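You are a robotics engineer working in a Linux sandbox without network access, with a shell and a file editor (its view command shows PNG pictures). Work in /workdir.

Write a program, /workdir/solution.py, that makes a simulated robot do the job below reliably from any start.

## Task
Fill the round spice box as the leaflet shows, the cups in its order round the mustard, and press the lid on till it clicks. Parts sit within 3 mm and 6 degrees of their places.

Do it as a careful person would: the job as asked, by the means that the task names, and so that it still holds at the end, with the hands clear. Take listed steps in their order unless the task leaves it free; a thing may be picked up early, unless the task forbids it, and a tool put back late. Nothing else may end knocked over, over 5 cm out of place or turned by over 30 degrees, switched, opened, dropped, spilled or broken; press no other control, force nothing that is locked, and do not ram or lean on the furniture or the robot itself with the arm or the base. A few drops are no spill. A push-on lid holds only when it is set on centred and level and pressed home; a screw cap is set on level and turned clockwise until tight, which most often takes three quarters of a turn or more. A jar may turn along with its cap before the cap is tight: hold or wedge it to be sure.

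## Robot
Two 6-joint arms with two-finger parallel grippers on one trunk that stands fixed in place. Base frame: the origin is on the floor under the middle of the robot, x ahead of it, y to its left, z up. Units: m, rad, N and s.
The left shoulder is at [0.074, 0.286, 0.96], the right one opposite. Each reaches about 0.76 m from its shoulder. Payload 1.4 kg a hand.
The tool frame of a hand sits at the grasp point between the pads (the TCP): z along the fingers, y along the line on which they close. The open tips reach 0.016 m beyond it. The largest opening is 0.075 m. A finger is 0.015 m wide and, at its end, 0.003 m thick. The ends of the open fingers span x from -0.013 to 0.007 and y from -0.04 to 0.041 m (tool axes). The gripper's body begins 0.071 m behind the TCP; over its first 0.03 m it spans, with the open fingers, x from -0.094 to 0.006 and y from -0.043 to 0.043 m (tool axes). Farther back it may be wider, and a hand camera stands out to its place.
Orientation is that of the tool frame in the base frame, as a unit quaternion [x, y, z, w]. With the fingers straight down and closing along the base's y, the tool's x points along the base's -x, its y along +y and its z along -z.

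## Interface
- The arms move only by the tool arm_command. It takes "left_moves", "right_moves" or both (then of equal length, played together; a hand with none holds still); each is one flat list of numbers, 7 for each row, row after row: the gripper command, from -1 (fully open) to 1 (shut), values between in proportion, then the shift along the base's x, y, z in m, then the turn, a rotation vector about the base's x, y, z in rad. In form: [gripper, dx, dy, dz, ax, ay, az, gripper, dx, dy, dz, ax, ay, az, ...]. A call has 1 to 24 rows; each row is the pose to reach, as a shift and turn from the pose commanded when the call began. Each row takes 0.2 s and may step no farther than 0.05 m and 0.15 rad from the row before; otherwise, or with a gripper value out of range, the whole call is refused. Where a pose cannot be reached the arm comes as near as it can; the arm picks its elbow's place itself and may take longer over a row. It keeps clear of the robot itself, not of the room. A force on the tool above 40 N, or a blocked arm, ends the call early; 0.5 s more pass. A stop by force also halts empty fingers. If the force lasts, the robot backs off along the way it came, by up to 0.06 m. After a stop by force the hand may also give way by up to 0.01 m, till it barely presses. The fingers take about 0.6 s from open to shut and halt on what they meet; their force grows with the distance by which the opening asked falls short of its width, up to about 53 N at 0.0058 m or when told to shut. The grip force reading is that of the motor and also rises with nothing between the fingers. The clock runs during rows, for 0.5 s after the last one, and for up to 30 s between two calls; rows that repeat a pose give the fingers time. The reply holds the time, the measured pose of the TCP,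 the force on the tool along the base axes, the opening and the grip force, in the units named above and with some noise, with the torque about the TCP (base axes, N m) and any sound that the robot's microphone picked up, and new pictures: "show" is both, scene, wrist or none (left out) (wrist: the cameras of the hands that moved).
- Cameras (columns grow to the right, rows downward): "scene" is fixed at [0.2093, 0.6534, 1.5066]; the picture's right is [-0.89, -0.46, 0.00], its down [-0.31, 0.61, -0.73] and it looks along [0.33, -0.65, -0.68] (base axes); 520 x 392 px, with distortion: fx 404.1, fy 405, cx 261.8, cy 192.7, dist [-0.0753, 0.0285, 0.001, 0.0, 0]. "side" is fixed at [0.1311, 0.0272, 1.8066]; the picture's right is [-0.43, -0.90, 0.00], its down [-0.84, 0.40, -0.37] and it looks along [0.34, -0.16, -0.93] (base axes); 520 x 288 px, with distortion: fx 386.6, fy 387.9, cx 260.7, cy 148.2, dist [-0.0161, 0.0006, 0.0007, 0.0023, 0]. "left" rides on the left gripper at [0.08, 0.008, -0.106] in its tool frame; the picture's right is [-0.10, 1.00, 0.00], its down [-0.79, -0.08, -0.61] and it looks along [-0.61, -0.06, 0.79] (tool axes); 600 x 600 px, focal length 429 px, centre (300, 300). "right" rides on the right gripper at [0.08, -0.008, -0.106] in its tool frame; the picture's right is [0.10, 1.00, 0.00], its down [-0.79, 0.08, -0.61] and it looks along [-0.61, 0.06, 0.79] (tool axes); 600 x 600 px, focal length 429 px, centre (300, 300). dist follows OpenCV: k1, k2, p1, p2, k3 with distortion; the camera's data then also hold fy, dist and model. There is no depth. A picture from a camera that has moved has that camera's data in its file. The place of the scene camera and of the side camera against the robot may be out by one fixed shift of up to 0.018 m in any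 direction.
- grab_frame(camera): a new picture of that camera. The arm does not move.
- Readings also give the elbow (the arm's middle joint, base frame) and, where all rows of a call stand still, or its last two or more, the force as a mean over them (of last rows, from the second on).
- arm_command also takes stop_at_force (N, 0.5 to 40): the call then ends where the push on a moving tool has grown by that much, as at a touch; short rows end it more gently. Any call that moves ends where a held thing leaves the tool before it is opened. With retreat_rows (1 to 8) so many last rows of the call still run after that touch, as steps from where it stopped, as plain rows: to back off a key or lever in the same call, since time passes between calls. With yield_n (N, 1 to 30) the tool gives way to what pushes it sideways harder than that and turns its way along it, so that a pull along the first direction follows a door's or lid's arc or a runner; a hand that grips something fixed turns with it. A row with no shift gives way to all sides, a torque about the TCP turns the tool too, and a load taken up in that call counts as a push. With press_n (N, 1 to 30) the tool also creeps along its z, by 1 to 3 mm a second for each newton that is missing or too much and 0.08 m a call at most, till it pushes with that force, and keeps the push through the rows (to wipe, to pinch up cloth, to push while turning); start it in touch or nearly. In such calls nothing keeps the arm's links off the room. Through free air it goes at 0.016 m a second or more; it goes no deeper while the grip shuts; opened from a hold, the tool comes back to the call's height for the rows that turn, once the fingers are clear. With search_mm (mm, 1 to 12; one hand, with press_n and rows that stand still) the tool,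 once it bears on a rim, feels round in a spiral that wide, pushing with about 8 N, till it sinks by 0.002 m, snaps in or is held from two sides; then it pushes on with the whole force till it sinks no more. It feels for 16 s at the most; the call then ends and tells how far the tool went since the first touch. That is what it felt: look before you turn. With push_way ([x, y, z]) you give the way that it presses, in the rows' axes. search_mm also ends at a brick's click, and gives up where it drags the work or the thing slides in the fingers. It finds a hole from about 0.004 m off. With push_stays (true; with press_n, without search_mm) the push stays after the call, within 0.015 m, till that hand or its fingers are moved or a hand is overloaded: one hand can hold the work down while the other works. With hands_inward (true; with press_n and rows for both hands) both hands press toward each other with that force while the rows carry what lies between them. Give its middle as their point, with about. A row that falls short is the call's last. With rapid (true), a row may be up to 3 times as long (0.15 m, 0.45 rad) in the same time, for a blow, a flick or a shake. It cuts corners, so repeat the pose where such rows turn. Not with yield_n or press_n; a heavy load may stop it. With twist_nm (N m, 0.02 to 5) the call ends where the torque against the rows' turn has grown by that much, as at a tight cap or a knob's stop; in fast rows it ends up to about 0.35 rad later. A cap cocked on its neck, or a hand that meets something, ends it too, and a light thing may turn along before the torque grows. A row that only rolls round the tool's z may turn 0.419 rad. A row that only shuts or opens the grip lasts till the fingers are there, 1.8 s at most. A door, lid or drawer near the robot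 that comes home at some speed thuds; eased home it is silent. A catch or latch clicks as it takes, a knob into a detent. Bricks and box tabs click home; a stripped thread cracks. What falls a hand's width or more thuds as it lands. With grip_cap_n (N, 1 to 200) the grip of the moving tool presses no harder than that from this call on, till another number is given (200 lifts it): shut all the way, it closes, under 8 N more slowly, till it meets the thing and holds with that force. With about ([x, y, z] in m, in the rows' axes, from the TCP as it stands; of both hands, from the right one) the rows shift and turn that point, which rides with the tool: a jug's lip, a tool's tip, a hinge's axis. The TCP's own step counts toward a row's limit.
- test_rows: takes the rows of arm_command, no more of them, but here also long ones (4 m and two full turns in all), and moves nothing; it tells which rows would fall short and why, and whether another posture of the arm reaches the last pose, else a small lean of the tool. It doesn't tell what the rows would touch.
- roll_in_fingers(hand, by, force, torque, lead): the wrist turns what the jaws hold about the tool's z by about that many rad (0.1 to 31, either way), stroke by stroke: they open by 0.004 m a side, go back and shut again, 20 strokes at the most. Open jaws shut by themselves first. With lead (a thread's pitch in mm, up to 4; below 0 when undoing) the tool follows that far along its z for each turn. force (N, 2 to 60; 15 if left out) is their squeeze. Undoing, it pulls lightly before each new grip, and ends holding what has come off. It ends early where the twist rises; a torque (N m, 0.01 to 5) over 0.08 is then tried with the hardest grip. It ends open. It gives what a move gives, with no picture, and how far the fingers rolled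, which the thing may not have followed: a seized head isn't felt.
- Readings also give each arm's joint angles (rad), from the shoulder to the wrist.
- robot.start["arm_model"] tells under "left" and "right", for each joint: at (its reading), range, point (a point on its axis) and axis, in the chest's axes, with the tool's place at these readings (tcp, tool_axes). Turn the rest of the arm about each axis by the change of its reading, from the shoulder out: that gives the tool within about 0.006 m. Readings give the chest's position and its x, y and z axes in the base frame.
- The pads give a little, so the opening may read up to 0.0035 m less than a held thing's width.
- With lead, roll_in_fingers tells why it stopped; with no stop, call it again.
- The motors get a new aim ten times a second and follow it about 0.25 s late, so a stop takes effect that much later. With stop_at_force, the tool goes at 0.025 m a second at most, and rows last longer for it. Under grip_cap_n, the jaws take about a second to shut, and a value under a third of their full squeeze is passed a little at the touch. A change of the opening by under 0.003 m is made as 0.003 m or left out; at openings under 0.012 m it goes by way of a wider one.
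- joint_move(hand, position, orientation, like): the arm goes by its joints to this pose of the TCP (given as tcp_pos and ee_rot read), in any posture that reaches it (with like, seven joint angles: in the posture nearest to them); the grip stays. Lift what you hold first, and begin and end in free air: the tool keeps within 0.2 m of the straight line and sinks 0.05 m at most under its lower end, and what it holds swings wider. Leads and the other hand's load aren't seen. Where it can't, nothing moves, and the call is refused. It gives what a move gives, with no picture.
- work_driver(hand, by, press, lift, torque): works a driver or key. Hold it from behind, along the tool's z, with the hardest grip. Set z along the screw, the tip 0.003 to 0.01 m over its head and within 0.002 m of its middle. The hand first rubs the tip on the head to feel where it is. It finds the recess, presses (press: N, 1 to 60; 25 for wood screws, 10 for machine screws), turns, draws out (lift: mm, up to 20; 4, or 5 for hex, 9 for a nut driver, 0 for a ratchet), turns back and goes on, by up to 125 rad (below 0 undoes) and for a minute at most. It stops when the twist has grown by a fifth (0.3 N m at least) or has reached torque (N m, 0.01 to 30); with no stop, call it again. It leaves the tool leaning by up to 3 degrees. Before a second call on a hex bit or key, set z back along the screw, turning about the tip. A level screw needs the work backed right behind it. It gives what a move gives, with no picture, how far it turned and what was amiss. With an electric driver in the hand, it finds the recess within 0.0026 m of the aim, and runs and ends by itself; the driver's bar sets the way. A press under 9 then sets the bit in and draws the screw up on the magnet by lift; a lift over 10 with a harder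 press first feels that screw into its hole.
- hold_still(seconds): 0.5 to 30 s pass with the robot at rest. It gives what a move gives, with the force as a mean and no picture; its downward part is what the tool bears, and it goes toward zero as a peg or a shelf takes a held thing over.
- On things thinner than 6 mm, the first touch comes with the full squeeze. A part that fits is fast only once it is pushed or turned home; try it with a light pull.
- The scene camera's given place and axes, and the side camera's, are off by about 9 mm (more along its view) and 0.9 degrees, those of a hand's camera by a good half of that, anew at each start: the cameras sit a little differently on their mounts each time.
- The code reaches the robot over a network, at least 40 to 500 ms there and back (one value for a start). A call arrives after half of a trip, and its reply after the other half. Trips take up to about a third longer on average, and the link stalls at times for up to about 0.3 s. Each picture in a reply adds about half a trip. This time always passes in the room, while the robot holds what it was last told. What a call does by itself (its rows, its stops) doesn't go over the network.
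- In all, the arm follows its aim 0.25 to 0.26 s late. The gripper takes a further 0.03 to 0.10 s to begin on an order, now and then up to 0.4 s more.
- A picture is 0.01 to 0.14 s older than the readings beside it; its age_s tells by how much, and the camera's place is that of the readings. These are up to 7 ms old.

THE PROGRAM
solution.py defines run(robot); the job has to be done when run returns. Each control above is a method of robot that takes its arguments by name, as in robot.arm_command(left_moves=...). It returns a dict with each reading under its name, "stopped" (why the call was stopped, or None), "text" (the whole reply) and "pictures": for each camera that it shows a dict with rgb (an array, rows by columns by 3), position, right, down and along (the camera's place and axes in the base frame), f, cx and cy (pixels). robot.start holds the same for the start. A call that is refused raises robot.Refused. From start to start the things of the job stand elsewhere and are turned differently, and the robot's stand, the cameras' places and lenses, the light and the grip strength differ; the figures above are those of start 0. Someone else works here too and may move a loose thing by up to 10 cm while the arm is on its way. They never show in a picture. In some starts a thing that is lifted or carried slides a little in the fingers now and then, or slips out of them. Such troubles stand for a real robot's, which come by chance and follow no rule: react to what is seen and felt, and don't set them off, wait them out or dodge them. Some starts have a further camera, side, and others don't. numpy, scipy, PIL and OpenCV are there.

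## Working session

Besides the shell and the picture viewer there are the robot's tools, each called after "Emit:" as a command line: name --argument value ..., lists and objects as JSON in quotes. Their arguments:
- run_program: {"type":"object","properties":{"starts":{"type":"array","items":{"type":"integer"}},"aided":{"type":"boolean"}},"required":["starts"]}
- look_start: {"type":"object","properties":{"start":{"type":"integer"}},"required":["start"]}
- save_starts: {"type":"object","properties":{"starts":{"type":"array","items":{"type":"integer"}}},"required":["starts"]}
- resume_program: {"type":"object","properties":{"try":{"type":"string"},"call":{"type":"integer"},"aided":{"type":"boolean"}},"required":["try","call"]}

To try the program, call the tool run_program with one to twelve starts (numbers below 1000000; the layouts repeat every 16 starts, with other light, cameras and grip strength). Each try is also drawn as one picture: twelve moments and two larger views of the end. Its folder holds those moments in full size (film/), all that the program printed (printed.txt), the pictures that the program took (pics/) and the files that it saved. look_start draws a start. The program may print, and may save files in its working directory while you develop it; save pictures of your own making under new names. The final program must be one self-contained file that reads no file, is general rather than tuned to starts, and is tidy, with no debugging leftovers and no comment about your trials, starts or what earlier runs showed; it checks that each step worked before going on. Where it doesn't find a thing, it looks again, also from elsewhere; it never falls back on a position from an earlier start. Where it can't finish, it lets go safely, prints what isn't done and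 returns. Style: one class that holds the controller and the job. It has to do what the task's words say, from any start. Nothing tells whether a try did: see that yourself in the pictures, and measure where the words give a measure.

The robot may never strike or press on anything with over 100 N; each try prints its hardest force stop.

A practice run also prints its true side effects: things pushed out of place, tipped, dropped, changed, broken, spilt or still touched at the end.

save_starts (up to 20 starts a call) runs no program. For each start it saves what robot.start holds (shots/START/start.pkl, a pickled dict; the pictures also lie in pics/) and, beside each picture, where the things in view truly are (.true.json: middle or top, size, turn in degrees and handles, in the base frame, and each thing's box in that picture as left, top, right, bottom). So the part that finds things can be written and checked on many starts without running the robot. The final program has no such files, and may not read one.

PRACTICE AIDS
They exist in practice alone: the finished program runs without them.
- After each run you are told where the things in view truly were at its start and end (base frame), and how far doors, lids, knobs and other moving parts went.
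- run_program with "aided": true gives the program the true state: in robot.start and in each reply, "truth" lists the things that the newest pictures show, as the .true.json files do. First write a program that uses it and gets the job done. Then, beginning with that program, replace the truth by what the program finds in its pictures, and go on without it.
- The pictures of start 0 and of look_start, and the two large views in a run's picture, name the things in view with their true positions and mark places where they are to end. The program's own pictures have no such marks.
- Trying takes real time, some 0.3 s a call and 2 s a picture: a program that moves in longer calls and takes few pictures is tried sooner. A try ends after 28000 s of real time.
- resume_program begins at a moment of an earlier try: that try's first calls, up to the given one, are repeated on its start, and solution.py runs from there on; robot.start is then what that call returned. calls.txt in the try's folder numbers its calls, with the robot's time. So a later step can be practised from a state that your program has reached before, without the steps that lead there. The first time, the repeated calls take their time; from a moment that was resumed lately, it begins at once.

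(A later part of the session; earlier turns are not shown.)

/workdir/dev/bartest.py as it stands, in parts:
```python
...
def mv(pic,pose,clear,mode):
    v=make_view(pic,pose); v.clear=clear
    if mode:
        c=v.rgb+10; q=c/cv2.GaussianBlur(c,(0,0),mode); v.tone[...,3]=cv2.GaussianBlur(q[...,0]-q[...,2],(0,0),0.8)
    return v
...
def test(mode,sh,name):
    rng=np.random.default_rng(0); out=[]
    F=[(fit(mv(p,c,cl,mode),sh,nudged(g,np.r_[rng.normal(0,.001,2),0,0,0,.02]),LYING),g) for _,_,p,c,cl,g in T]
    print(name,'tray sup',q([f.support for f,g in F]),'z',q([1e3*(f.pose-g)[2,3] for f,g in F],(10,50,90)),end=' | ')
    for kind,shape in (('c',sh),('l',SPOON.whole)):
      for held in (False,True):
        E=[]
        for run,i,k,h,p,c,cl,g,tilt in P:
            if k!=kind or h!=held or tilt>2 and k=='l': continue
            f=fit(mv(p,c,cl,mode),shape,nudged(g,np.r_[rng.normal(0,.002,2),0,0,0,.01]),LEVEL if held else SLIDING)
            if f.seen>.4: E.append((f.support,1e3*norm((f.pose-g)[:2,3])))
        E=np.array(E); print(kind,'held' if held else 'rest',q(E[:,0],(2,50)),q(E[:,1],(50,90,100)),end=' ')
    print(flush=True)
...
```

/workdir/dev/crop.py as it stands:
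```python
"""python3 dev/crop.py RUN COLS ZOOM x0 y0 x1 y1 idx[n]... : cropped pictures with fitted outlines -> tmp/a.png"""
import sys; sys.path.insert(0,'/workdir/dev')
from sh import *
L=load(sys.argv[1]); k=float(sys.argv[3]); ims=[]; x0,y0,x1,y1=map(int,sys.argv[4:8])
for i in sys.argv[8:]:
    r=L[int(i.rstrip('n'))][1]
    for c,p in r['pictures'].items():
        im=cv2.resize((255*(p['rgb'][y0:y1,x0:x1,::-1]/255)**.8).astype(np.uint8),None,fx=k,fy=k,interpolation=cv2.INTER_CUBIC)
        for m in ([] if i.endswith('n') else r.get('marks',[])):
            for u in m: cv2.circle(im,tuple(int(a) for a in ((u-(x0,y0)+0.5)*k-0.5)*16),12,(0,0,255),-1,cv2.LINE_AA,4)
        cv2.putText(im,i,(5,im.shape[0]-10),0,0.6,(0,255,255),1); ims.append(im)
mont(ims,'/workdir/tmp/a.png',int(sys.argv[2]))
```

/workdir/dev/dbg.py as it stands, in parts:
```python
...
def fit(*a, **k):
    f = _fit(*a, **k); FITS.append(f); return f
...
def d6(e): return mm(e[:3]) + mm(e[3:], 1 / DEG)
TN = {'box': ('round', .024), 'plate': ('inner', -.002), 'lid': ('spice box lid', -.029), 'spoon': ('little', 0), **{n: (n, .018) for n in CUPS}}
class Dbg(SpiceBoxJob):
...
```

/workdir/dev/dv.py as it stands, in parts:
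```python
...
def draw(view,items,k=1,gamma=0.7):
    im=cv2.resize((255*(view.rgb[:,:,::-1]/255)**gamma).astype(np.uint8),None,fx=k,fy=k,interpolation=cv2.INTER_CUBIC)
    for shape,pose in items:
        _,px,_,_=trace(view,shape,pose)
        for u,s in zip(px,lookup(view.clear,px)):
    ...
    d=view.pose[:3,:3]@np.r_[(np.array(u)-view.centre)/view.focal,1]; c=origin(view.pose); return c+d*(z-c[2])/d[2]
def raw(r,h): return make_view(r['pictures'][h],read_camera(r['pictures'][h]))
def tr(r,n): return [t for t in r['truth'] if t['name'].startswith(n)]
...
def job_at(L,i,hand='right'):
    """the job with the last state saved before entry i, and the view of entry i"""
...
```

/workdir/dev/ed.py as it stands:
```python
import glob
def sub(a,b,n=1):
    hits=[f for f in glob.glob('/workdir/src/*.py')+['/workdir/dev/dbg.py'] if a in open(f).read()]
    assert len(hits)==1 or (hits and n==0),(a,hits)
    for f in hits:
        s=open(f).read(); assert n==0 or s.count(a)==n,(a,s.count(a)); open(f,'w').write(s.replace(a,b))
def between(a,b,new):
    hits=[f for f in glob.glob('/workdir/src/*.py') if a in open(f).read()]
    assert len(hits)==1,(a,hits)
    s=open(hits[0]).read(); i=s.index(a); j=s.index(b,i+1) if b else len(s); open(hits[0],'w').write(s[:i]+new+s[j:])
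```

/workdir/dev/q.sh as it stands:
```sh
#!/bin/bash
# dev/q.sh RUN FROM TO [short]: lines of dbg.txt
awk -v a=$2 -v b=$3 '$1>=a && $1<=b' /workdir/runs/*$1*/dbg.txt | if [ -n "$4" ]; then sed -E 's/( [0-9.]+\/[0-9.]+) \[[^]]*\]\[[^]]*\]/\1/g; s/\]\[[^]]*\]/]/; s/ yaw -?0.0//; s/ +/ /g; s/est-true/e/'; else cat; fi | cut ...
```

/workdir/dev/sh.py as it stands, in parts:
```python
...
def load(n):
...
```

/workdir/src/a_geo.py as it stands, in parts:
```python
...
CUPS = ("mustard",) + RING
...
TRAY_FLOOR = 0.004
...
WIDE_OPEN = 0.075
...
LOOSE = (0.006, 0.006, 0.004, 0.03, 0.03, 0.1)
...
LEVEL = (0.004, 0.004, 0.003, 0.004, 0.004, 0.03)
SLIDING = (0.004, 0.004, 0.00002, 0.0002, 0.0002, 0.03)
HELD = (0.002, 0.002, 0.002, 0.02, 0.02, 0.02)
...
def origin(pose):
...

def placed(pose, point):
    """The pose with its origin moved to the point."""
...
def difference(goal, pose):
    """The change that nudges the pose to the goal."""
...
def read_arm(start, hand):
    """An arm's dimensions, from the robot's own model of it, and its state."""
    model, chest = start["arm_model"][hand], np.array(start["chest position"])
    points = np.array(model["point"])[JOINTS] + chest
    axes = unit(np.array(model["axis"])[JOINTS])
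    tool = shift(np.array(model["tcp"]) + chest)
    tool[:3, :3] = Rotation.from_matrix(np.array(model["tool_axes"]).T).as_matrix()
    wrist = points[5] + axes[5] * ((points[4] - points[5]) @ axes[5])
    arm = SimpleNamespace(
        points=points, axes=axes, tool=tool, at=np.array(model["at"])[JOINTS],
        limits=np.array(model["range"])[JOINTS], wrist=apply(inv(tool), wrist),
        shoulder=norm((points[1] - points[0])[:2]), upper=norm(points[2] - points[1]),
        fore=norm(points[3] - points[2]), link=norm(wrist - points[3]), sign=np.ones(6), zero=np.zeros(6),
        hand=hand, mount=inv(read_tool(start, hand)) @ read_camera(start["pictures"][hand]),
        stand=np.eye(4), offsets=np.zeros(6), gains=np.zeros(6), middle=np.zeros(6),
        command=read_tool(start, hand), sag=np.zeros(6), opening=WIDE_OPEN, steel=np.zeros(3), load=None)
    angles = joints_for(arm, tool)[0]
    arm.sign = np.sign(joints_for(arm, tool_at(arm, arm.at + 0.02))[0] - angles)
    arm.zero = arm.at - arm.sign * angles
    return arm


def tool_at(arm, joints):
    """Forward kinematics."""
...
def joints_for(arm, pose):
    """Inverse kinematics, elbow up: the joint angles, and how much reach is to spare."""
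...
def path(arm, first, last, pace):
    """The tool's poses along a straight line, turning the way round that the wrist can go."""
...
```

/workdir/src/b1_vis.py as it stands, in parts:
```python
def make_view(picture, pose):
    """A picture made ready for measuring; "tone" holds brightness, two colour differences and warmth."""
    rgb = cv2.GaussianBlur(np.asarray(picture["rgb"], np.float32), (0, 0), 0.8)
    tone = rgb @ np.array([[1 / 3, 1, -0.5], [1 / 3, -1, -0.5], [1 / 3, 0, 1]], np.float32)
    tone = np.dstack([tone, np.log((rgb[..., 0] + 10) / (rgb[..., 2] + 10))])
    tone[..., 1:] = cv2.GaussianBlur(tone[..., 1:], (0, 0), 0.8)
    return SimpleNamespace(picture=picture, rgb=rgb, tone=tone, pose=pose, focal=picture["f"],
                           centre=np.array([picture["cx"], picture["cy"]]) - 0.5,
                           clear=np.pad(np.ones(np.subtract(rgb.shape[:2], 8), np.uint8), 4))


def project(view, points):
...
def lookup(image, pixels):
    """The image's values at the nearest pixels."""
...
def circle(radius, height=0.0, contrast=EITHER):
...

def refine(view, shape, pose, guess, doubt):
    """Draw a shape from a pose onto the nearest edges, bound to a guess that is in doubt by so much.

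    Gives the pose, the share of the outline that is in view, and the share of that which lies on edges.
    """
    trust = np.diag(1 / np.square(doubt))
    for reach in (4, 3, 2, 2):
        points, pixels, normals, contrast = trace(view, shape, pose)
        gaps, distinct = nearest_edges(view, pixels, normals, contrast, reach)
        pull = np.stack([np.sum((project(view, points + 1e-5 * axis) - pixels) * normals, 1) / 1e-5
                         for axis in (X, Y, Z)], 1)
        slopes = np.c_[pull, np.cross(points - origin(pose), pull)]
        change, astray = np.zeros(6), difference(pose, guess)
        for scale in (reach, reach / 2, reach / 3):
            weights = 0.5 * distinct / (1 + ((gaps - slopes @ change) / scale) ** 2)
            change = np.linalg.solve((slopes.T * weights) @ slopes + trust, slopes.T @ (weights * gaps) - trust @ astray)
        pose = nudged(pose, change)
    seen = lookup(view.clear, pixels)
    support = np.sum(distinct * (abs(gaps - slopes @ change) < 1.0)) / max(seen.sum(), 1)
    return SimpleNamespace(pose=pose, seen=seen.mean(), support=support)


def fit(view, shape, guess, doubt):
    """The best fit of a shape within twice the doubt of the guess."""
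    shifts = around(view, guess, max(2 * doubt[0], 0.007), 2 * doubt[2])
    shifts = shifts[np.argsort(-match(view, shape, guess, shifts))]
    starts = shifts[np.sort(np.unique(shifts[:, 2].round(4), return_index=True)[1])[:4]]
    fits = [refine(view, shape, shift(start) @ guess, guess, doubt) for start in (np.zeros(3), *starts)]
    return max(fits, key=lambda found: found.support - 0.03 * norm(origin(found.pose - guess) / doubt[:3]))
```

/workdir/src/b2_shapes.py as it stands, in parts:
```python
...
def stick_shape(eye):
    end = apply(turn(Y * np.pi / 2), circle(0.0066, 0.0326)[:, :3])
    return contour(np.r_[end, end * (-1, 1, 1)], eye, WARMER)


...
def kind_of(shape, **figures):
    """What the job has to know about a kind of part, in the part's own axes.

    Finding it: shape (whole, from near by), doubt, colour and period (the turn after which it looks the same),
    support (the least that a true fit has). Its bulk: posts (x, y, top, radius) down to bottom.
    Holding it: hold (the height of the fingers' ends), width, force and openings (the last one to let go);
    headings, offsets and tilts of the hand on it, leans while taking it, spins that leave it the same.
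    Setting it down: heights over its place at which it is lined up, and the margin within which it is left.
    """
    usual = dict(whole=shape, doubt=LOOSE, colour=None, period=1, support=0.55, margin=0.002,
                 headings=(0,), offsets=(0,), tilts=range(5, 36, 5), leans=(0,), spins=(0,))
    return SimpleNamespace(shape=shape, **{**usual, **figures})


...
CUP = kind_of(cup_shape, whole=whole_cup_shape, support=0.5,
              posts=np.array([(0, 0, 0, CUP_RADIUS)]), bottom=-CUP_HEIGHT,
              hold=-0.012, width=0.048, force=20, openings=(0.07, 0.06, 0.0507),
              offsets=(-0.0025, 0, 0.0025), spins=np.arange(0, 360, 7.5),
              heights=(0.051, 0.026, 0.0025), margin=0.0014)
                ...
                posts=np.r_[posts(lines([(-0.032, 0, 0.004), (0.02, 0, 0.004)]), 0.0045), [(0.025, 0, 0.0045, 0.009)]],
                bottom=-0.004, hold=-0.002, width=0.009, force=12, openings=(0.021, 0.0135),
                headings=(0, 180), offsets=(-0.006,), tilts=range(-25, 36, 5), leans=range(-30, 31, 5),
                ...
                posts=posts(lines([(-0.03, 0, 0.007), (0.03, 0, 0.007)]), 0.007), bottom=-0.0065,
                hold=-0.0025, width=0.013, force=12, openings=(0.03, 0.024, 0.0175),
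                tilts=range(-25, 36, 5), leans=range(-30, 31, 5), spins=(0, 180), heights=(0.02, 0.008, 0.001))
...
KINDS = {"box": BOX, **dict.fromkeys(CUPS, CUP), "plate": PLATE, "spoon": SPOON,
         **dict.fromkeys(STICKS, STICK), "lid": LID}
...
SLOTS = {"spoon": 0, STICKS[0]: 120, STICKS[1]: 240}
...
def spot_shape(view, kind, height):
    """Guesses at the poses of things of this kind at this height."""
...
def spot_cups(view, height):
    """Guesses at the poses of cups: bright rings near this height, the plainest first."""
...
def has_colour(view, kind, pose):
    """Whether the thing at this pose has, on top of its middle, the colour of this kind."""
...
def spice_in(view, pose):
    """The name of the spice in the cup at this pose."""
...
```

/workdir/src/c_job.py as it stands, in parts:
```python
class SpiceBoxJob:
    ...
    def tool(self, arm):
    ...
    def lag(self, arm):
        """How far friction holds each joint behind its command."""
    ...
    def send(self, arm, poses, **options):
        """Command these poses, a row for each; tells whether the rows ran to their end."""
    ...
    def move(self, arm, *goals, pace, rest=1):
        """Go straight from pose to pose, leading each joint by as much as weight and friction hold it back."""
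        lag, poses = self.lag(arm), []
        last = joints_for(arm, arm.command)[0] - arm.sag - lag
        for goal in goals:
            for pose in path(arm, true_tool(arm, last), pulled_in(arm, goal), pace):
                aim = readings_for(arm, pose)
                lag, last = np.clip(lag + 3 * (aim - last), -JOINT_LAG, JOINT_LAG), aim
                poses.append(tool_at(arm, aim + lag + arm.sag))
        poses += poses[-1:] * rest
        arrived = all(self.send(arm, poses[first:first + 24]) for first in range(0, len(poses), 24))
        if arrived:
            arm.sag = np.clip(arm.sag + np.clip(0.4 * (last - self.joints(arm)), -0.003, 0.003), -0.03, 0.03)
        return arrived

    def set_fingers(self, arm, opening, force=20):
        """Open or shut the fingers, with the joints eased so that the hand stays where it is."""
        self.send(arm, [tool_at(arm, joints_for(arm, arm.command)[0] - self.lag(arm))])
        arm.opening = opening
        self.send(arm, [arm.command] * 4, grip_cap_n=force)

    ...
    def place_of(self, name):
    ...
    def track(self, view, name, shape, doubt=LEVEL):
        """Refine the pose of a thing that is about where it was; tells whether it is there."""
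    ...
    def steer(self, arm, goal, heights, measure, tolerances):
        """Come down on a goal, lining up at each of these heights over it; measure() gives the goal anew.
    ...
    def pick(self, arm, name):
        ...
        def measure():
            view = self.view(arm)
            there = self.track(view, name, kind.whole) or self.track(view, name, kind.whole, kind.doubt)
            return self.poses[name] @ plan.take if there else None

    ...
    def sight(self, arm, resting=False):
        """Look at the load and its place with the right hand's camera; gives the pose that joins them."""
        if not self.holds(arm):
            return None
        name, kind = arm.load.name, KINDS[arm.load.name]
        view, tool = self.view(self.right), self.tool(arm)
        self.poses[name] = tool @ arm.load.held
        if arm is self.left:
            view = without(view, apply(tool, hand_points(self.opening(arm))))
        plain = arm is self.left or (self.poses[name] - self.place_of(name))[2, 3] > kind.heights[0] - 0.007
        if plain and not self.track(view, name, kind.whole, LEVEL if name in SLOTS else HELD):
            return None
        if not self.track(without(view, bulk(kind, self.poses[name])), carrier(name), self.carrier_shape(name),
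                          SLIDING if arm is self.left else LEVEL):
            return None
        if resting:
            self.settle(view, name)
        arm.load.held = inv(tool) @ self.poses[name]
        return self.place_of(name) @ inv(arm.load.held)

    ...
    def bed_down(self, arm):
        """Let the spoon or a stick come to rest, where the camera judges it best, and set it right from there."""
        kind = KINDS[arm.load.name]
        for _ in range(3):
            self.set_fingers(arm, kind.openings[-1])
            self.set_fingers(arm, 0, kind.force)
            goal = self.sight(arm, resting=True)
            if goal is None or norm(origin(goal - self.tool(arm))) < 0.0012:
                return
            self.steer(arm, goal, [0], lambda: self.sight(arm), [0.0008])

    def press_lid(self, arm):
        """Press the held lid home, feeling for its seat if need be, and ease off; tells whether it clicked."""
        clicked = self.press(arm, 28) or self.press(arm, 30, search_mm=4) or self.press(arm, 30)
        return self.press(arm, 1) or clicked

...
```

```bash
cd /workdir
sed -i 's/^    v=make_view(pic,pose); v.clear=clear/    if isinstance(pic["rgb"],bytes): pic=dict(pic,rgb=cv2.imdecode(np.frombuffer(pic["rgb"],np.uint8),1))\n    v=make_view(pic,pose); v.clear=clear/' dev/bartest.py
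export OMP_NUM_THREADS=1 OPENBLAS_NUM_THREADS=1
(python3 dev/bartest.py 0,6.6,32.6 6,6.6,32.6 > tmp/o1 2>&1 & python3 dev/bartest.py 6,6.9,32.9 12,6.9,32.9 > tmp/o2 2>&1; wait); cat tmp/o1 tmp/o2 | cut -c1-260
```

```text
0,6.6,32.6 tray sup [0.25 0.46 0.66] z [0.78 1.77 2.84] | c rest [0.62 0.81] [1.01 1.73 2.56] c held [0.62 0.83] [1.03 5.18 7.56] l rest [0.47 0.7 ] [0.71 1.03 1.75] l held [0.53 0.84] [0.73 1.56 3.23] 
6,6.6,32.6 tray sup [0.32 0.58 0.81] z [0.83 1.91 2.82] | c rest [0.57 0.8 ] [1.04 1.6  2.43] c held [0.47 0.76] [1.06 4.47 6.79] l rest [0.42 0.73] [0.69 0.98 1.7 ] l held [0.53 0.8 ] [0.74 1.49 2.8 ] 
6,6.9,32.9 tray sup [0.78 0.85 0.92] z [-0.11  0.63  1.53] | c rest [0.32 0.78] [0.97 2.21 5.27] c held [0.44 0.76] [2.12 7.79 9.75] l rest [0.42 0.73] [0.69 0.98 1.7 ] l held [0.53 0.8 ] [0.74 1.49 2.8 ] 
12,6.9,32.9 tray sup [0.83 0.88 0.93] z [-0.29  0.48  1.32] | c rest [0.34 0.76] [0.95 2.17 2.89] c held [0.5  0.78] [2.02 7.55 9.59] l rest [0.4  0.79] [0.68 0.99 1.67] l held [0.52 0.82] [0.77 1.78 3.  ] 
```

```bash
cd /workdir; dev/q.sh 027_start6 496 556 | grep -vE 'fingers|notice' | sed -E 's/plate [0-9./]+ \[[^]]*\]\[[^]]*\]//' | cut -c1-190; python3 dev/crop.py 27_6 4 2 200 150 400 400 515 522 535 546 2>&1 | cut -c1-200
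```

```text
496 PICK second stick try 1 [554.6 -378.9 753.8] t 1047.9
496   plan op 0.03 tilt -0 lean 0 leeway 15.8
500   at [-1.3 -0.8 38.6][0.1 0.3 0.2]  secon 0.84/1.00 [1.0 0.3 -0.2][0.0 0.0 -0.4]  Fz 0
502   at [0.6 -1.4 23.3][-0.1 -0.2 -0.1]  secon 0.80/1.00 [0.0 2.0 -0.6][0.1 0.0 0.2]  Fz 1
504   at [0.1 -0.9 1.7][-0.2 -0.2 -0.2]  secon 0.88/1.00 [-0.2 0.8 -0.4][0.0 0.0 0.1]  Fz 1
506   at [0.0 -0.2 0.4][0.0 -0.1 0.0]  secon 0.90/1.00 [-0.6 -0.7 -0.2][0.0 0.0 -0.1]  Fz -0
513   at [-0.3 0.3 19.2][-0.2 0.2 -0.7]  secon 0.89/0.60 [0.3 -0.4 0.1][0.0 -0.0 -0.7]  est-true [1.5 -1.3 1.6] yaw -1.4 tilt 1 Fz -1
515   at [0.4 0.3 8.1][-0.1 0.1 -0.0]   est-true [1.1 -1.2 1.5] yaw -1.5 tilt 1 Fz -1
517   at [0.4 0.3 2.5][-0.0 0.1 -0.1]   est-true [1.2 -1.2 1.9] yaw -1.6 tilt 1 Fz 0
522   TOUCH [4.3 2.5 0.0][0.0 0.0 0.5] held [2.1 1.2 -3.2][-0.2 0.4 0.6]   secon 0.57/0.57 [0.0 0.3 0.0][-0.0 0.0 0.5] est-true [4.0 0.9 -1.6] yaw -0.9 tilt 0 Fz -0
524   at [-0.5 -1.4 -2.3][-0.1 0.1 0.1]   est-true [3.1 1.0 -1.9] yaw -1.2 tilt 0 Fz 1
526   at [0.6 -0.1 -2.4][-0.2 0.2 0.2]   est-true [3.2 1.2 -2.1] yaw -1.2 tilt 0 Fz 0
528   at [-0.2 -0.5 -2.6][-0.2 0.2 0.1]   est-true [3.4 0.9 -2.2] yaw -1.2 tilt 0 Fz 1
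530   at [-0.7 -0.6 -2.8][-0.3 0.2 0.0]   est-true [3.8 0.7 -2.4] yaw -1.2 tilt 0 Fz 0
535   TOUCH [-2.3 -0.9 0.0][-0.0 -0.0 -0.5] held [-2.7 -1.2 0.8][0.0 0.1 -0.5]   secon 0.85/0.63 [-2.2 -0.9 0.0][-0.0 0.0 -0.5] est-true [1.3 -0.5 0.4] yaw -0.8 til
537   at [0.1 0.4 2.2][0.1 -0.1 0.1]   est-true [0.9 -0.1 0.6] yaw -1.5 tilt 0 Fz 1
539   at [-0.8 -0.9 -0.4][-0.0 0.1 -0.3]   est-true [0.8 -0.5 -0.0] yaw -1.6 tilt 0 Fz -1
541   at [0.2 -0.8 -0.2][-0.2 -0.0 -0.0]   est-true [0.8 -0.4 0.1] yaw -1.3 tilt 0 Fz 0
546   TOUCH [0.4 -1.3 0.0][0.0 0.0 -0.1] held [0.8 0.2 1.4][0.2 -0.1 0.1]   secon 0.78/0.60 [1.7 0.5 0.0][0.0 -0.0 0.1] est-true [1.1 -0.9 0.4] yaw -1.4 tilt 0 Fz 0
548   at [1.1 -0.5 -0.2][0.1 -0.1 -0.0]   est-true [0.7 -0.1 0.1] yaw -1.3 tilt 0 Fz -1
550   at [-0.3 -1.7 -0.5][-0.1 0.2 0.1]   est-true [1.3 -0.3 -0.2] yaw -1.3 tilt 0 Fz 1
552   at [-0.3 -0.3 -0.7][-0.1 0.0 -0.3]   est-true [1.3 -1.0 -0.4] yaw -1.5 tilt 0 Fz 1
```

View /workdir/tmp/a.png

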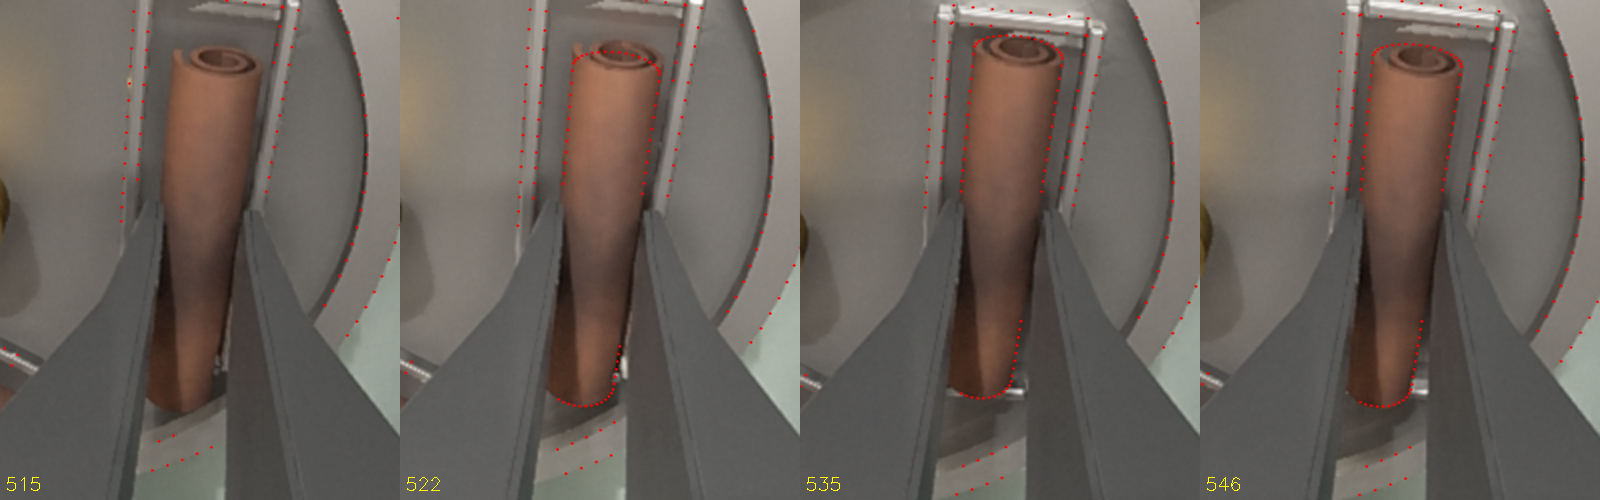

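```bash
cd /workdir; dev/q.sh 027_start6 430 556 | grep -E 'fingers' | tr '\n' ';'; echo; dev/q.sh 027_start6 470 492 | grep -vE 'fingers|notice' | sed -E 's/plate [0-9./]+ \[[^]]*\]\[[^]]*\]//' | cut -c1-190;  dev/q.sh 027_start6 556 561 | grep packed | cut -c1-150; cat > tmp/t4.py <<'E'
exec(open('/workdir/dev/dv.py').read())
L=load('27_6')
for i in range(512,536):
    r=L[i][1]
    if 'time' in r: print(i,r['time'],r['right_tcp_pos'],r['right_opening'])
    elif r.get('truth'): print('    ',i,[(t['centre'],t['tilt']) for t in tr(r,'cinn')][-1:],tr(r,'inner')[0]['centre'])
E
python3 tmp/t4.py 2>&1 | cut -c1-200
```

```text
437 fingers 0.0135 0.0129 0.1;439 fingers 0 0.0083 26.6;444 fingers 0.0135 0.0125 0.0;446 fingers 0 0.0083 28.6;449 fingers 0.0135 0.0129 0.0;468 fingers 0 0.0132 14.3;482 fingers 0.0175 0.0172 0.0;484 fingers 0 0.0132 11.0;487 fingers 0.0175 0.0172 0.0;508 fingers 0 0.0132 14.5;519 fingers 0.0175 0.0172 0.1;521 fingers 0 0.0132 11.5;532 fingers 0.0175 0.0172 0.0;534 fingers 0 0.0132 11.1;543 fingers 0.0175 0.0172 0.1;545 fingers 0 0.0132 10.7;554 fingers 0.0175 0.0172 0.1;
472   at [-2.2 0.8 15.5][-0.3 0.2 -0.9]  first 0.85/0.54 [-0.3 1.8 1.5][0.0 -0.0 -0.8]  est-true [-0.5 -0.9 -1.0] yaw -1.5 tilt 0 Fz 1
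474   at [-0.2 0.6 20.0][-0.0 0.0 0.1]  first 0.87/0.55 [0.0 -0.0 0.2][0.0 -0.0 -0.1]  est-true [0.4 -1.2 -1.6] yaw -1.8 tilt 0 Fz -1
476   at [-0.2 0.7 11.5][0.1 -0.3 -0.1]   est-true [-0.5 -1.0 -1.2] yaw -1.8 tilt 0 Fz 0
478   at [0.2 0.1 2.6][-0.1 -0.1 -0.1]   est-true [-0.1 -0.5 -1.1] yaw -1.8 tilt 0 Fz -0
480   at [-0.2 -1.1 -0.2][-0.1 0.1 0.0]   est-true [0.4 -0.7 -0.8] yaw -1.5 tilt 0 Fz 2
485   TOUCH [0.5 -1.1 -0.0][-0.0 0.0 -0.3] held [-0.5 -0.6 -1.2][-0.2 0.2 -0.2]   first 0.60/0.54 [-0.6 -1.7 -0.0][-0.0 0.0 -0.2] est-true [-0.8 -0.6 -0.6] yaw -1.7 t
490   packed spoon True [0.0 -0.1 -0.0][-0.0 -0.0 0.5] est-true [-0.6 0.2 -0.2] yaw -1.0 tilt 0
490   packed first stick True [-1.2 1.1 -0.0][-0.0 -0.0 -0.0] est-true [-0.7 -0.4 -0.3] yaw -1.5 tilt 0
557   packed spoon True [-0.2 -0.2 -0.0][-0.0 -0.0 0.3] est-true [-0.5 0.4 -0.3] yaw -1.3 tilt 0
557   packed first stick True [-1.0 1.0 -0.0][-0.0 -0.0 -0.0] est-true [-0.9 -0.6 -0.3] yaw -1.6 tilt 0
557   packed second stick True [-0.4 -0.1 -0.0][0.0 0.0 -1.0] est-true [1.0 -0.2 0.5] yaw -2.6 tilt 0
559   packed plate True [-0.1 -1.2 0.0][-0.0 -0.0 -1.0] est-true [0.2 -0.1 0.5] yaw -1.6 tilt 0
512 1078.9 [0.4063, 0.0433, 0.8302] 0.0132
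     513 [([0.409, 0.034, 0.81], 1)] [0.422, -0.008, 0.792]
514 1080.6 [0.4065, 0.0436, 0.8186] 0.0132
     515 [([0.41, 0.034, 0.799], 1)] [0.422, -0.008, 0.792]
516 1082.2 [0.4066, 0.0433, 0.813] 0.0132
     517 [([0.41, 0.034, 0.793], 1)] [0.422, -0.008, 0.792]
518 1083.5 [0.4065, 0.0437, 0.8118] 0.0132
519 1085.0 [0.4066, 0.0433, 0.812] 0.0172
520 1085.8 [0.4077, 0.0441, 0.8145] 0.0172
521 1087.6 [0.4079, 0.0449, 0.8137] 0.0132
     522 [([0.411, 0.034, 0.794], 0)] [0.422, -0.008, 0.792]
523 1089.6 [0.4026, 0.0413, 0.8112] 0.0132
     524 [([0.406, 0.03, 0.792], 0)] [0.421, -0.008, 0.792]
525 1091.7 [0.403, 0.0422, 0.8109] 0.0132
     526 [([0.407, 0.031, 0.792], 0)] [0.421, -0.008, 0.792]
527 1093.8 [0.4028, 0.0425, 0.8114] 0.0132
     528 [([0.406, 0.031, 0.792], 0)] [0.421, -0.008, 0.792]
529 1095.9 [0.4019, 0.042, 0.811] 0.0132
     530 [([0.405, 0.031, 0.792], 0)] [0.421, -0.008, 0.792]
531 1097.1 [0.4036, 0.0415, 0.8126] 0.0132
532 1098.5 [0.4037, 0.0424, 0.8127] 0.0172
533 1099.3 [0.4038, 0.0414, 0.8127] 0.0172
534 1101.0 [0.4036, 0.0422, 0.813] 0.0132
     535 [([0.406, 0.032, 0.792], 0)] [0.421, -0.008, 0.792]
```

```bash
cd /workdir; sed -i 's/LEVEL if held else SLIDING/LEVEL if held and k=="l" else SLIDING/' dev/bartest.py
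export OMP_NUM_THREADS=1 OPENBLAS_NUM_THREADS=1
(python3 dev/bartest.py 12,6.7,32.8 12,6.8,32.7 > tmp/o1 2>&1 & python3 dev/bartest.py 24,6.7,32.8 24,6.8,32.7 > tmp/o2 2>&1; wait); cat tmp/o1 tmp/o2 | cut -c1-260; python3 dev/crop.py 27_6 3 1 50 0 550 400 123 149 177 2>&1 | cut -c1-200
```

```text
12,6.7,32.8 tray sup [0.68 0.87 0.93] z [0.24 1.17 1.99] | c rest [0.53 0.78] [1.03 1.79 2.79] c held [0.49 0.74] [0.73 1.25 1.76] l rest [0.4  0.79] [0.68 0.99 1.67] l held [0.52 0.82] [0.77 1.78 3.  ] 
12,6.8,32.7 tray sup [0.82 0.88 0.93] z [0.16 1.02 1.97] | c rest [0.39 0.81] [1.01 1.76 2.15] c held [0.44 0.7 ] [0.78 1.31 4.69] l rest [0.4  0.79] [0.68 0.99 1.67] l held [0.52 0.82] [0.77 1.78 3.  ] 
24,6.7,32.8 tray sup [0.83 0.89 0.94] z [0.09 1.14 1.89] | c rest [0.55 0.82] [1.02 1.74 2.72] c held [0.49 0.76] [0.75 1.28 1.78] l rest [0.51 0.89] [0.64 0.95 1.71] l held [0.54 0.84] [0.78 1.74 3.33] 
24,6.8,32.7 tray sup [0.81 0.88 0.93] z [0.01 0.93 1.8 ] | c rest [0.38 0.79] [1.   1.72 2.79] c held [0.44 0.71] [0.81 1.35 5.17] l rest [0.51 0.89] [0.64 0.95 1.71] l held [0.54 0.84] [0.78 1.74 3.33] 
```

View /workdir/tmp/a.png

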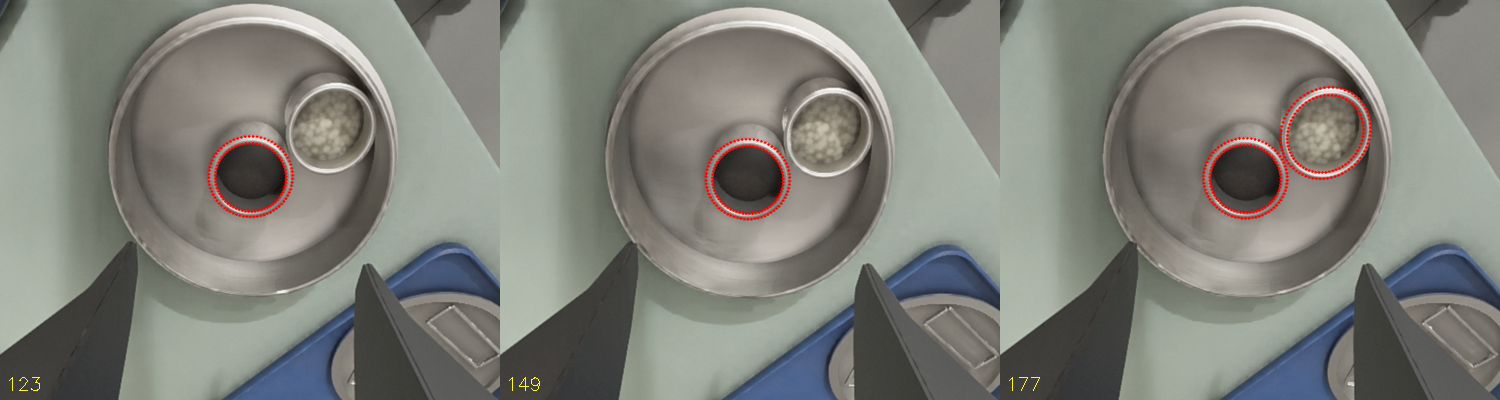

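```bash
cd /workdir; cat > tmp/edit2.py <<'E'
import sys; sys.path.insert(0,'/workdir/dev')
from ed import *
sub('''    tone = np.dstack([tone, np.log((rgb[..., 0] + 10) / (rgb[..., 2] + 10))])
''','''    shares = (rgb + 10) / cv2.blur(rgb + 10, (81, 81))
    tone = np.dstack([tone, shares[..., 0] - shares[..., 2]])
''')
sub('circle(0.0066, 0.0326)','circle(0.0067, 0.0328)')
sub('doubt=LOOSE, colour=None, period=1, support=0.55, margin=0.002,','doubt=LOOSE, colour=None, period=1, support=0.55, play=HELD, margin=0.002,')
sub('force=12, openings=(0.021, 0.0135),','force=12, openings=(0.021, 0.0135), play=LEVEL,')
sub('force=12, openings=(0.03, 0.024, 0.0175),','force=12, openings=(0.03, 0.024, 0.0175), play=SLIDING,')
sub('kind.whole, LEVEL if name in SLOTS else HELD)','kind.whole, kind.play)')
sub('''width, force and openings (the last one to let go);
    headings,''','''width, force, openings (the last one to let go) and play (its
    doubt in the fingers); headings,''')
sub('''leans while taking it, spins that leave it the same.''','''leans while taking it, and spins that
    leave it the same.''')
sub('''            there = self.track(view, name, kind.whole) or self.track(view, name, kind.whole, kind.doubt)
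''','''            there = any(self.track(view, name, kind.whole, doubt) for doubt in (np.minimum(LEVEL, kind.doubt), kind.doubt))
''')
between('''        kind = KINDS[arm.load.name]
        for _ in range(3):''','    def press_lid','''        name, kind = arm.load.name, KINDS[arm.load.name]
        for _ in range(3):
            self.set_fingers(arm, kind.openings[-1])
            goal = self.sight(arm, resting=True)
            if goal is None or norm(origin(goal - self.tool(arm))) < 0.0016:
                return
            self.set_fingers(arm, 0, kind.force)
            arm.load.held[1, 3] = 0
            self.steer(arm, self.place_of(name) @ inv(arm.load.held), kind.heights[-1:], lambda: self.sight(arm), [0.0008])

''')
between('''        self.send(arm, [tool_at(arm, joints_for(arm, arm.command)[0] - self.lag(arm))])''','''        self.send(arm, [arm.command] * 4''','''        if arm.leading:
            self.send(arm, [tool_at(arm, joints_for(arm, arm.command)[0] - self.lag(arm))])
        arm.opening, arm.leading = opening, False
''')
sub('''        poses += poses[-1:] * rest
''','''        poses, arm.leading = poses + poses[-1:] * rest, True
''')
sub('''sag=np.zeros(6), opening=WIDE_OPEN, steel''','''sag=np.zeros(6), leading=False, opening=WIDE_OPEN, steel''')
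E
python3 tmp/edit2.py; cat > tmp/t5.py <<'E'
exec(open('/workdir/dev/dv.py').read())
L=load('27_6'); ims=[]
for i in (123,149,177):
    j,v=job_at(L,i); items=[]
    for g in [j.place_of('urad dal')]+spot_cups(v,j.table+.04):
        f=fit(v,cup_shape,g,LOOSE); print(i,'%.2f %.2f'%(f.support,f.seen),difference(f.pose,j.place_of('urad dal'))*[1e3,1e3,1e3,57,57,57],spice_in(v,f.pose)); items.append((cup_shape,f.pose))
    ims.append(draw(v,items[:1]+[(box_shape,j.poses['box'])],3)[0:900,450:1380])
cv2.imwrite('tmp/a.png',np.hstack(ims[::2]))
E
python3 tmp/t5.py 2>&1 | cut -c1-200
```

```text
123 0.50 1.00 [ 0.69 -0.82 -1.69 -0.44 -0.53  0.06] urad dal
123 0.84 1.00 [ 49.58 -12.25  -1.56   0.19  -1.94 132.31] mustard
123 0.49 1.00 [  0.52  -0.72  -1.73   0.55  -0.68 132.3 ] urad dal
149 0.42 1.00 [ 0.37 -0.08  0.35  0.33  0.8  -0.03] urad dal
149 0.84 1.00 [ 49.66 -12.2   -1.77   0.46  -1.92 132.28] mustard
149 0.47 1.00 [ -0.55   1.83  -3.46   0.32  -0.28 132.35] urad dal
177 0.53 1.00 [ 0.74  0.06 -0.61  0.29 -0.31 -0.09] urad dal
177 0.86 1.00 [ 49.58 -12.69  -1.93   0.48  -2.15 132.86] mustard
177 0.51 1.00 [  0.8    0.27  -1.91   0.32  -0.62 132.88] urad dal
177 0.20 0.80 [-38.1  231.5  -63.48   0.29  -1.07 132.9 ] urad dal
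```

View /workdir/tmp/a.png

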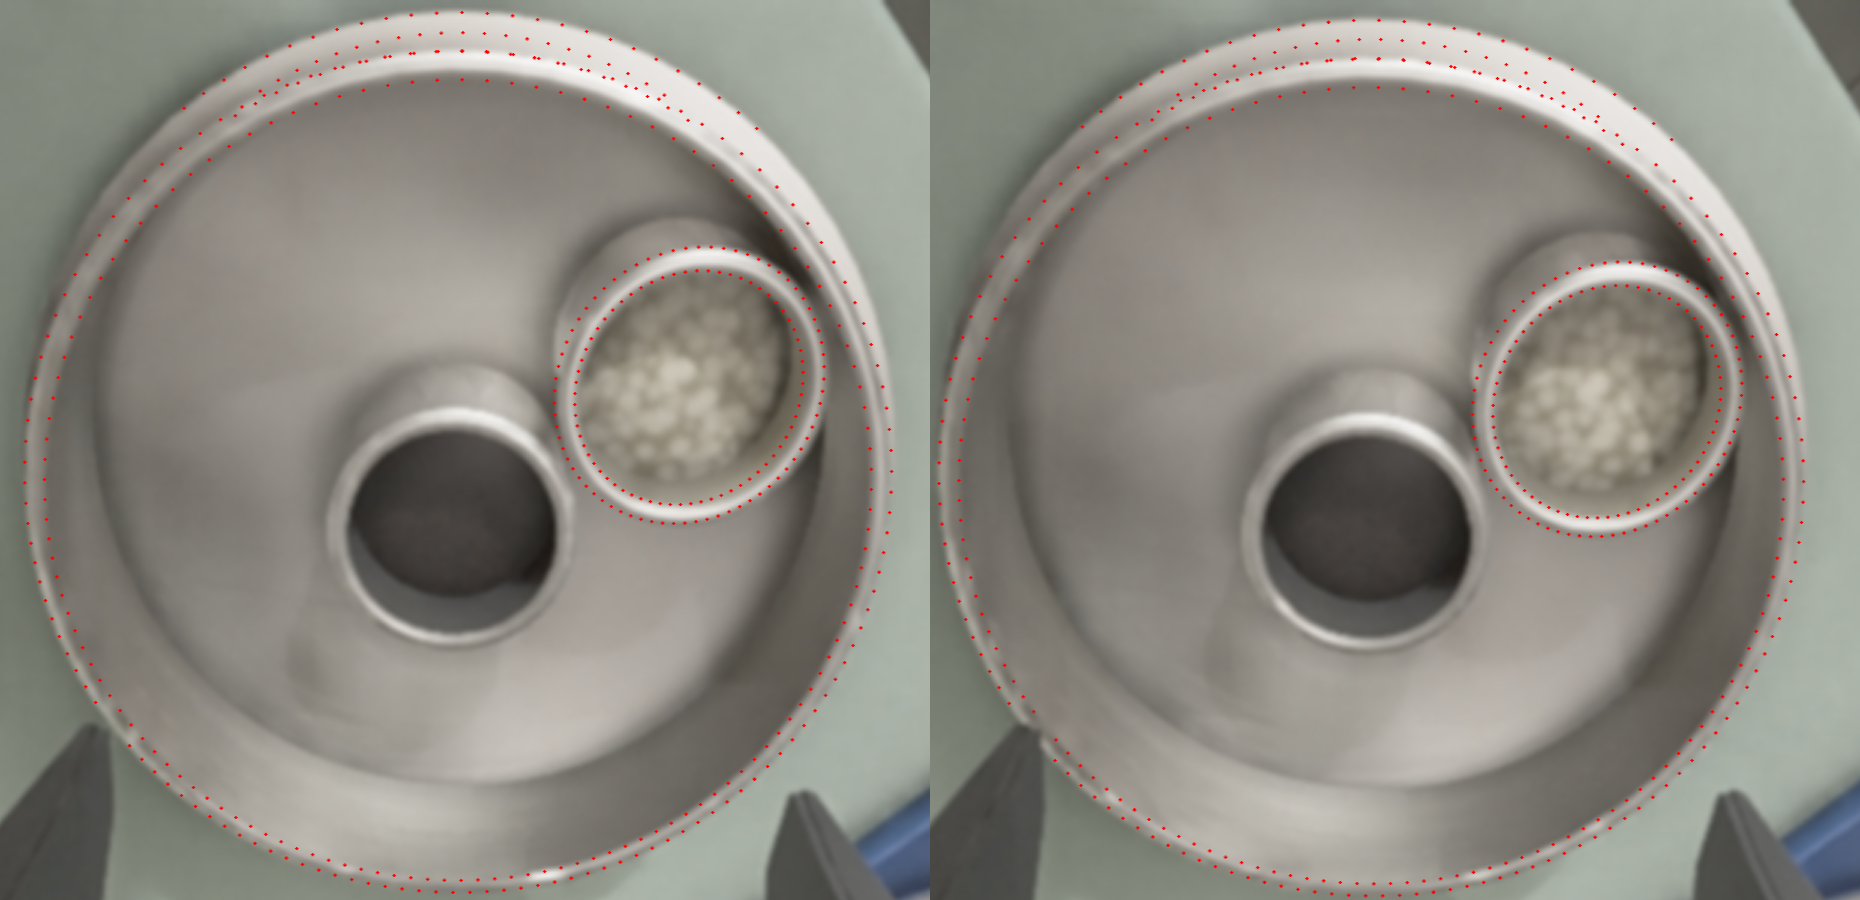

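```bash
cd /workdir
cat > dev/supstat.py <<'E'
"""support of true and false fits, per kind, at several tolerances"""
exec(open('/workdir/dev/dv.py').read())
src=open('/workdir/src/b1_vis.py').read(); a=src.index('def refine('); b=src.index('def fit(')
exec(src[a:b].replace('support=support)','support=support,sups=[np.sum(distinct*(abs(gaps-slopes@change)<t))/max(seen.sum(),1) for t in (1,1.3,1.6)])'))
TN={'box':('round',.024),'plate':('inner',-.002),'lid':('spice box lid',-.029),'spoon':('little',0),'first stick':('cinn',0),'mustard':(CUPS,.018)}
out=[]
for run in sys.argv[2:]:
    L=load(run); k0=min(k for k in range(len(L)) if 'state' in L[k][1]); S=pickle.loads(L[k0][1]['state'])
    off=origin(S['poses']['mustard'])-tr(L[0][1],'mustard')[0]['centre']-.018*Z
    for i,(tag,r) in enumerate(L):
        if i<=k0 or 'right' not in r['pictures'] or 'find' not in tag: continue
        j,v=job_at(L,i)
        for n,(key,dz) in TN.items():
            kind=KINDS[n]; T=[(np.array(t['centre'])+dz*Z+off,t) for t in tr(r,key)]
            T=[(p,t) for p,t in T if lookup(v.clear,project(v,p))]
            if not T and i%5: continue
            h=T[0][0][2] if T else j.table+TRAY_FLOOR-kind.bottom
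            G=spot_cups(v,h) if kind is CUP else spot_shape(v,kind,h)
            if kind is CUP: G+=[placed(np.eye(4),origin(S['poses'][c])) for c in CUPS]+[j.place_of(c) for c in CUPS]
            best={}
            for g in G:
                if not lookup(v.clear,project(v,origin(g))): continue
                f=fit(v,kind.shape,g,kind.doubt)
                if f.seen<.75 or not has_colour(v,kind,f.pose): continue
                m=[k for k,(p,t) in enumerate(T) if norm(p-origin(f.pose))<.014]
                if m:
                    if m[0] not in best or f.support>best[m[0]].support: best[m[0]]=f
                elif not any(norm(p-origin(f.pose))<.03 for p,t in T): out.append((run,i,n,0,f.sups,''))
            for k,f in best.items(): out.append((run,i,n,1,f.sups,T[k][1]['name'][:5]+('*' if 'plate' in j.packed or j.tries['plate'] else '')))
pickle.dump(out,open(sys.argv[1],'wb'))
E
export OMP_NUM_THREADS=1 OPENBLAS_NUM_THREADS=1
(timeout 560 python3 dev/supstat.py tmp/s1.pkl 25_3 27_6 > tmp/o1 2>&1 & timeout 560 python3 dev/supstat.py tmp/s2.pkl 25_4 27_7 > tmp/o2 2>&1; wait); cat tmp/o1 tmp/o2 | cut -c1-200
cat > tmp/t6.py <<'E'
import pickle,glob,numpy as np
np.set_printoptions(precision=2,suppress=True,linewidth=170)
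O=sum((pickle.load(open(f,'rb')) for f in glob.glob('/workdir/tmp/s[0-9].pkl')),[])
for n in dict.fromkeys(o[2] for o in O):
    for lab in (1,0):
        A=[o for o in O if o[2]==n and o[3]==lab and not (n in('box','mustard') and '*' in o[5])]
        if not A: continue
        A.sort(key=lambda o:o[4][1]*(1 if lab else -1)); print(n,lab,len(A),np.median([o[4] for o in A],0),*['%s:%d %s%s'%(o[0],o[1],o[5],np.array(o[4])) for o in A[:4]])
E
python3 tmp/t6.py 2>&1 | cut -c1-230
```

```text
first stick 1 101 [0.99 0.99 0.99] 25_4:463 cinna*[0.68 0.76 0.87] 25_4:491 cinna*[0.68 0.77 0.86] 27_6:557 cinna*[0.78 0.82 0.92] 27_7:439 cinna*[0.85 0.85 0.87]
first stick 0 47 [0.49 0.53 0.53] 25_3:246 [0.73 0.75 0.76] 27_7:390 [0.63 0.66 0.66] 25_3:194 [0.64 0.66 0.66] 27_6:407 [0.62 0.64 0.64]
mustard 1 196 [0.91 0.92 0.94] 27_6:149 urad [0.48 0.56 0.61] 27_6:123 urad [0.5  0.57 0.66] 27_6:177 urad [0.53 0.6  0.65] 27_6:235 urad [0.53 0.61 0.68]
mustard 0 332 [0.24 0.28 0.32] 27_7:443 [0.49 0.58 0.7 ] 25_4:273 [0.38 0.5  0.55] 27_7:390 [0.46 0.49 0.53] 25_4:207 [0.44 0.49 0.54]
box 1 40 [0.77 0.81 0.84] 27_6:95 round[0.65 0.66 0.69] 27_6:69 round[0.64 0.66 0.69] 27_6:123 round[0.66 0.67 0.71] 27_6:177 round[0.65 0.67 0.71]
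box 0 220 [0.25 0.31 0.35] 27_7:445 [0.5  0.54 0.56] 27_7:445 [0.49 0.54 0.56] 27_7:445 [0.44 0.49 0.52] 25_4:303 [0.37 0.44 0.5 ]
lid 1 1 [0.91 0.91 0.92] 27_7:445 spice*[0.91 0.91 0.92]
lid 0 228 [0.33 0.4  0.45] 25_3:386 [0.64 0.72 0.76] 25_3:352 [0.62 0.7  0.75] 27_7:100 [0.62 0.7  0.75] 25_4:235 [0.64 0.69 0.74]
spoon 1 43 [0.9  0.92 0.96] 27_6:401 littl*[0.41 0.47 0.5 ] 27_6:203 littl[0.44 0.51 0.56] 27_6:97 littl[0.53 0.6  0.7 ] 25_4:207 littl[0.51 0.63 0.74]
spoon 0 152 [0.47 0.55 0.62] 25_4:237 [0.65 0.73 0.77] 25_4:105 [0.63 0.72 0.79] 27_7:455 [0.67 0.72 0.8 ] 27_7:455 [0.64 0.71 0.77]
plate 1 23 [0.81 0.85 0.88] 27_7:435 inner*[0.29 0.35 0.42] 27_7:453 inner*[0.41 0.51 0.56] 27_7:386 inner*[0.75 0.82 0.86] 27_6:399 inner*[0.78 0.83 0.86]
plate 0 142 [0.26 0.32 0.37] 25_4:303 [0.41 0.5  0.59] 25_4:303 [0.4  0.5  0.58] 25_4:271 [0.42 0.5  0.58] 25_3:354 [0.4  0.5  0.57]
```

```bash
cd /workdir; for n in spoon lid plate box; do echo -n "$n: "; cat runs/02[57]_*/dbg.txt | grep "notice $n" | awk '{print $6 substr($5,1,1)}' | sort | head -22 | tr '\n' ' '; echo; done; python3 dev/crop.py 27_7 3 .8 0 0 600 450 390 455 445 2>&1 | cut -c1-200
```

```text
spoon: 0.45F 0.45F 0.46F 0.48F 0.55F 0.57F 0.58F 0.59F 0.59F 0.60F 0.60F 0.64F 0.64F 0.68F 0.83T 0.85T 0.85T 0.88T 0.89T 0.90T 0.92T 0.93T 
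lid: 0.22F 0.22F 0.23F 0.23F 0.23F 0.82T 0.83T 0.85T 0.86T 0.87T 0.87T 0.87T 0.87T 0.87T 0.90T 0.91T 0.91T 0.91T 0.92T 0.92T 0.93T 0.93T 
plate: 0.13F 0.16F 0.17F 0.17F 0.17F 0.17F 0.18F 0.18F 0.19F 0.19F 0.19F 0.20F 0.20F 0.20F 0.20F 0.21F 0.21F 0.22F 0.23F 0.23F 0.23F 0.23F 
box: 0.16F 0.24F 0.24F 0.26F 0.26F 0.27F 0.28F 0.29F 0.29F 0.30F 0.31F 0.33F 0.34F 0.35F 0.41F 0.44F 0.49F 0.49F 0.52F 0.64T 0.64T 0.64T 
```

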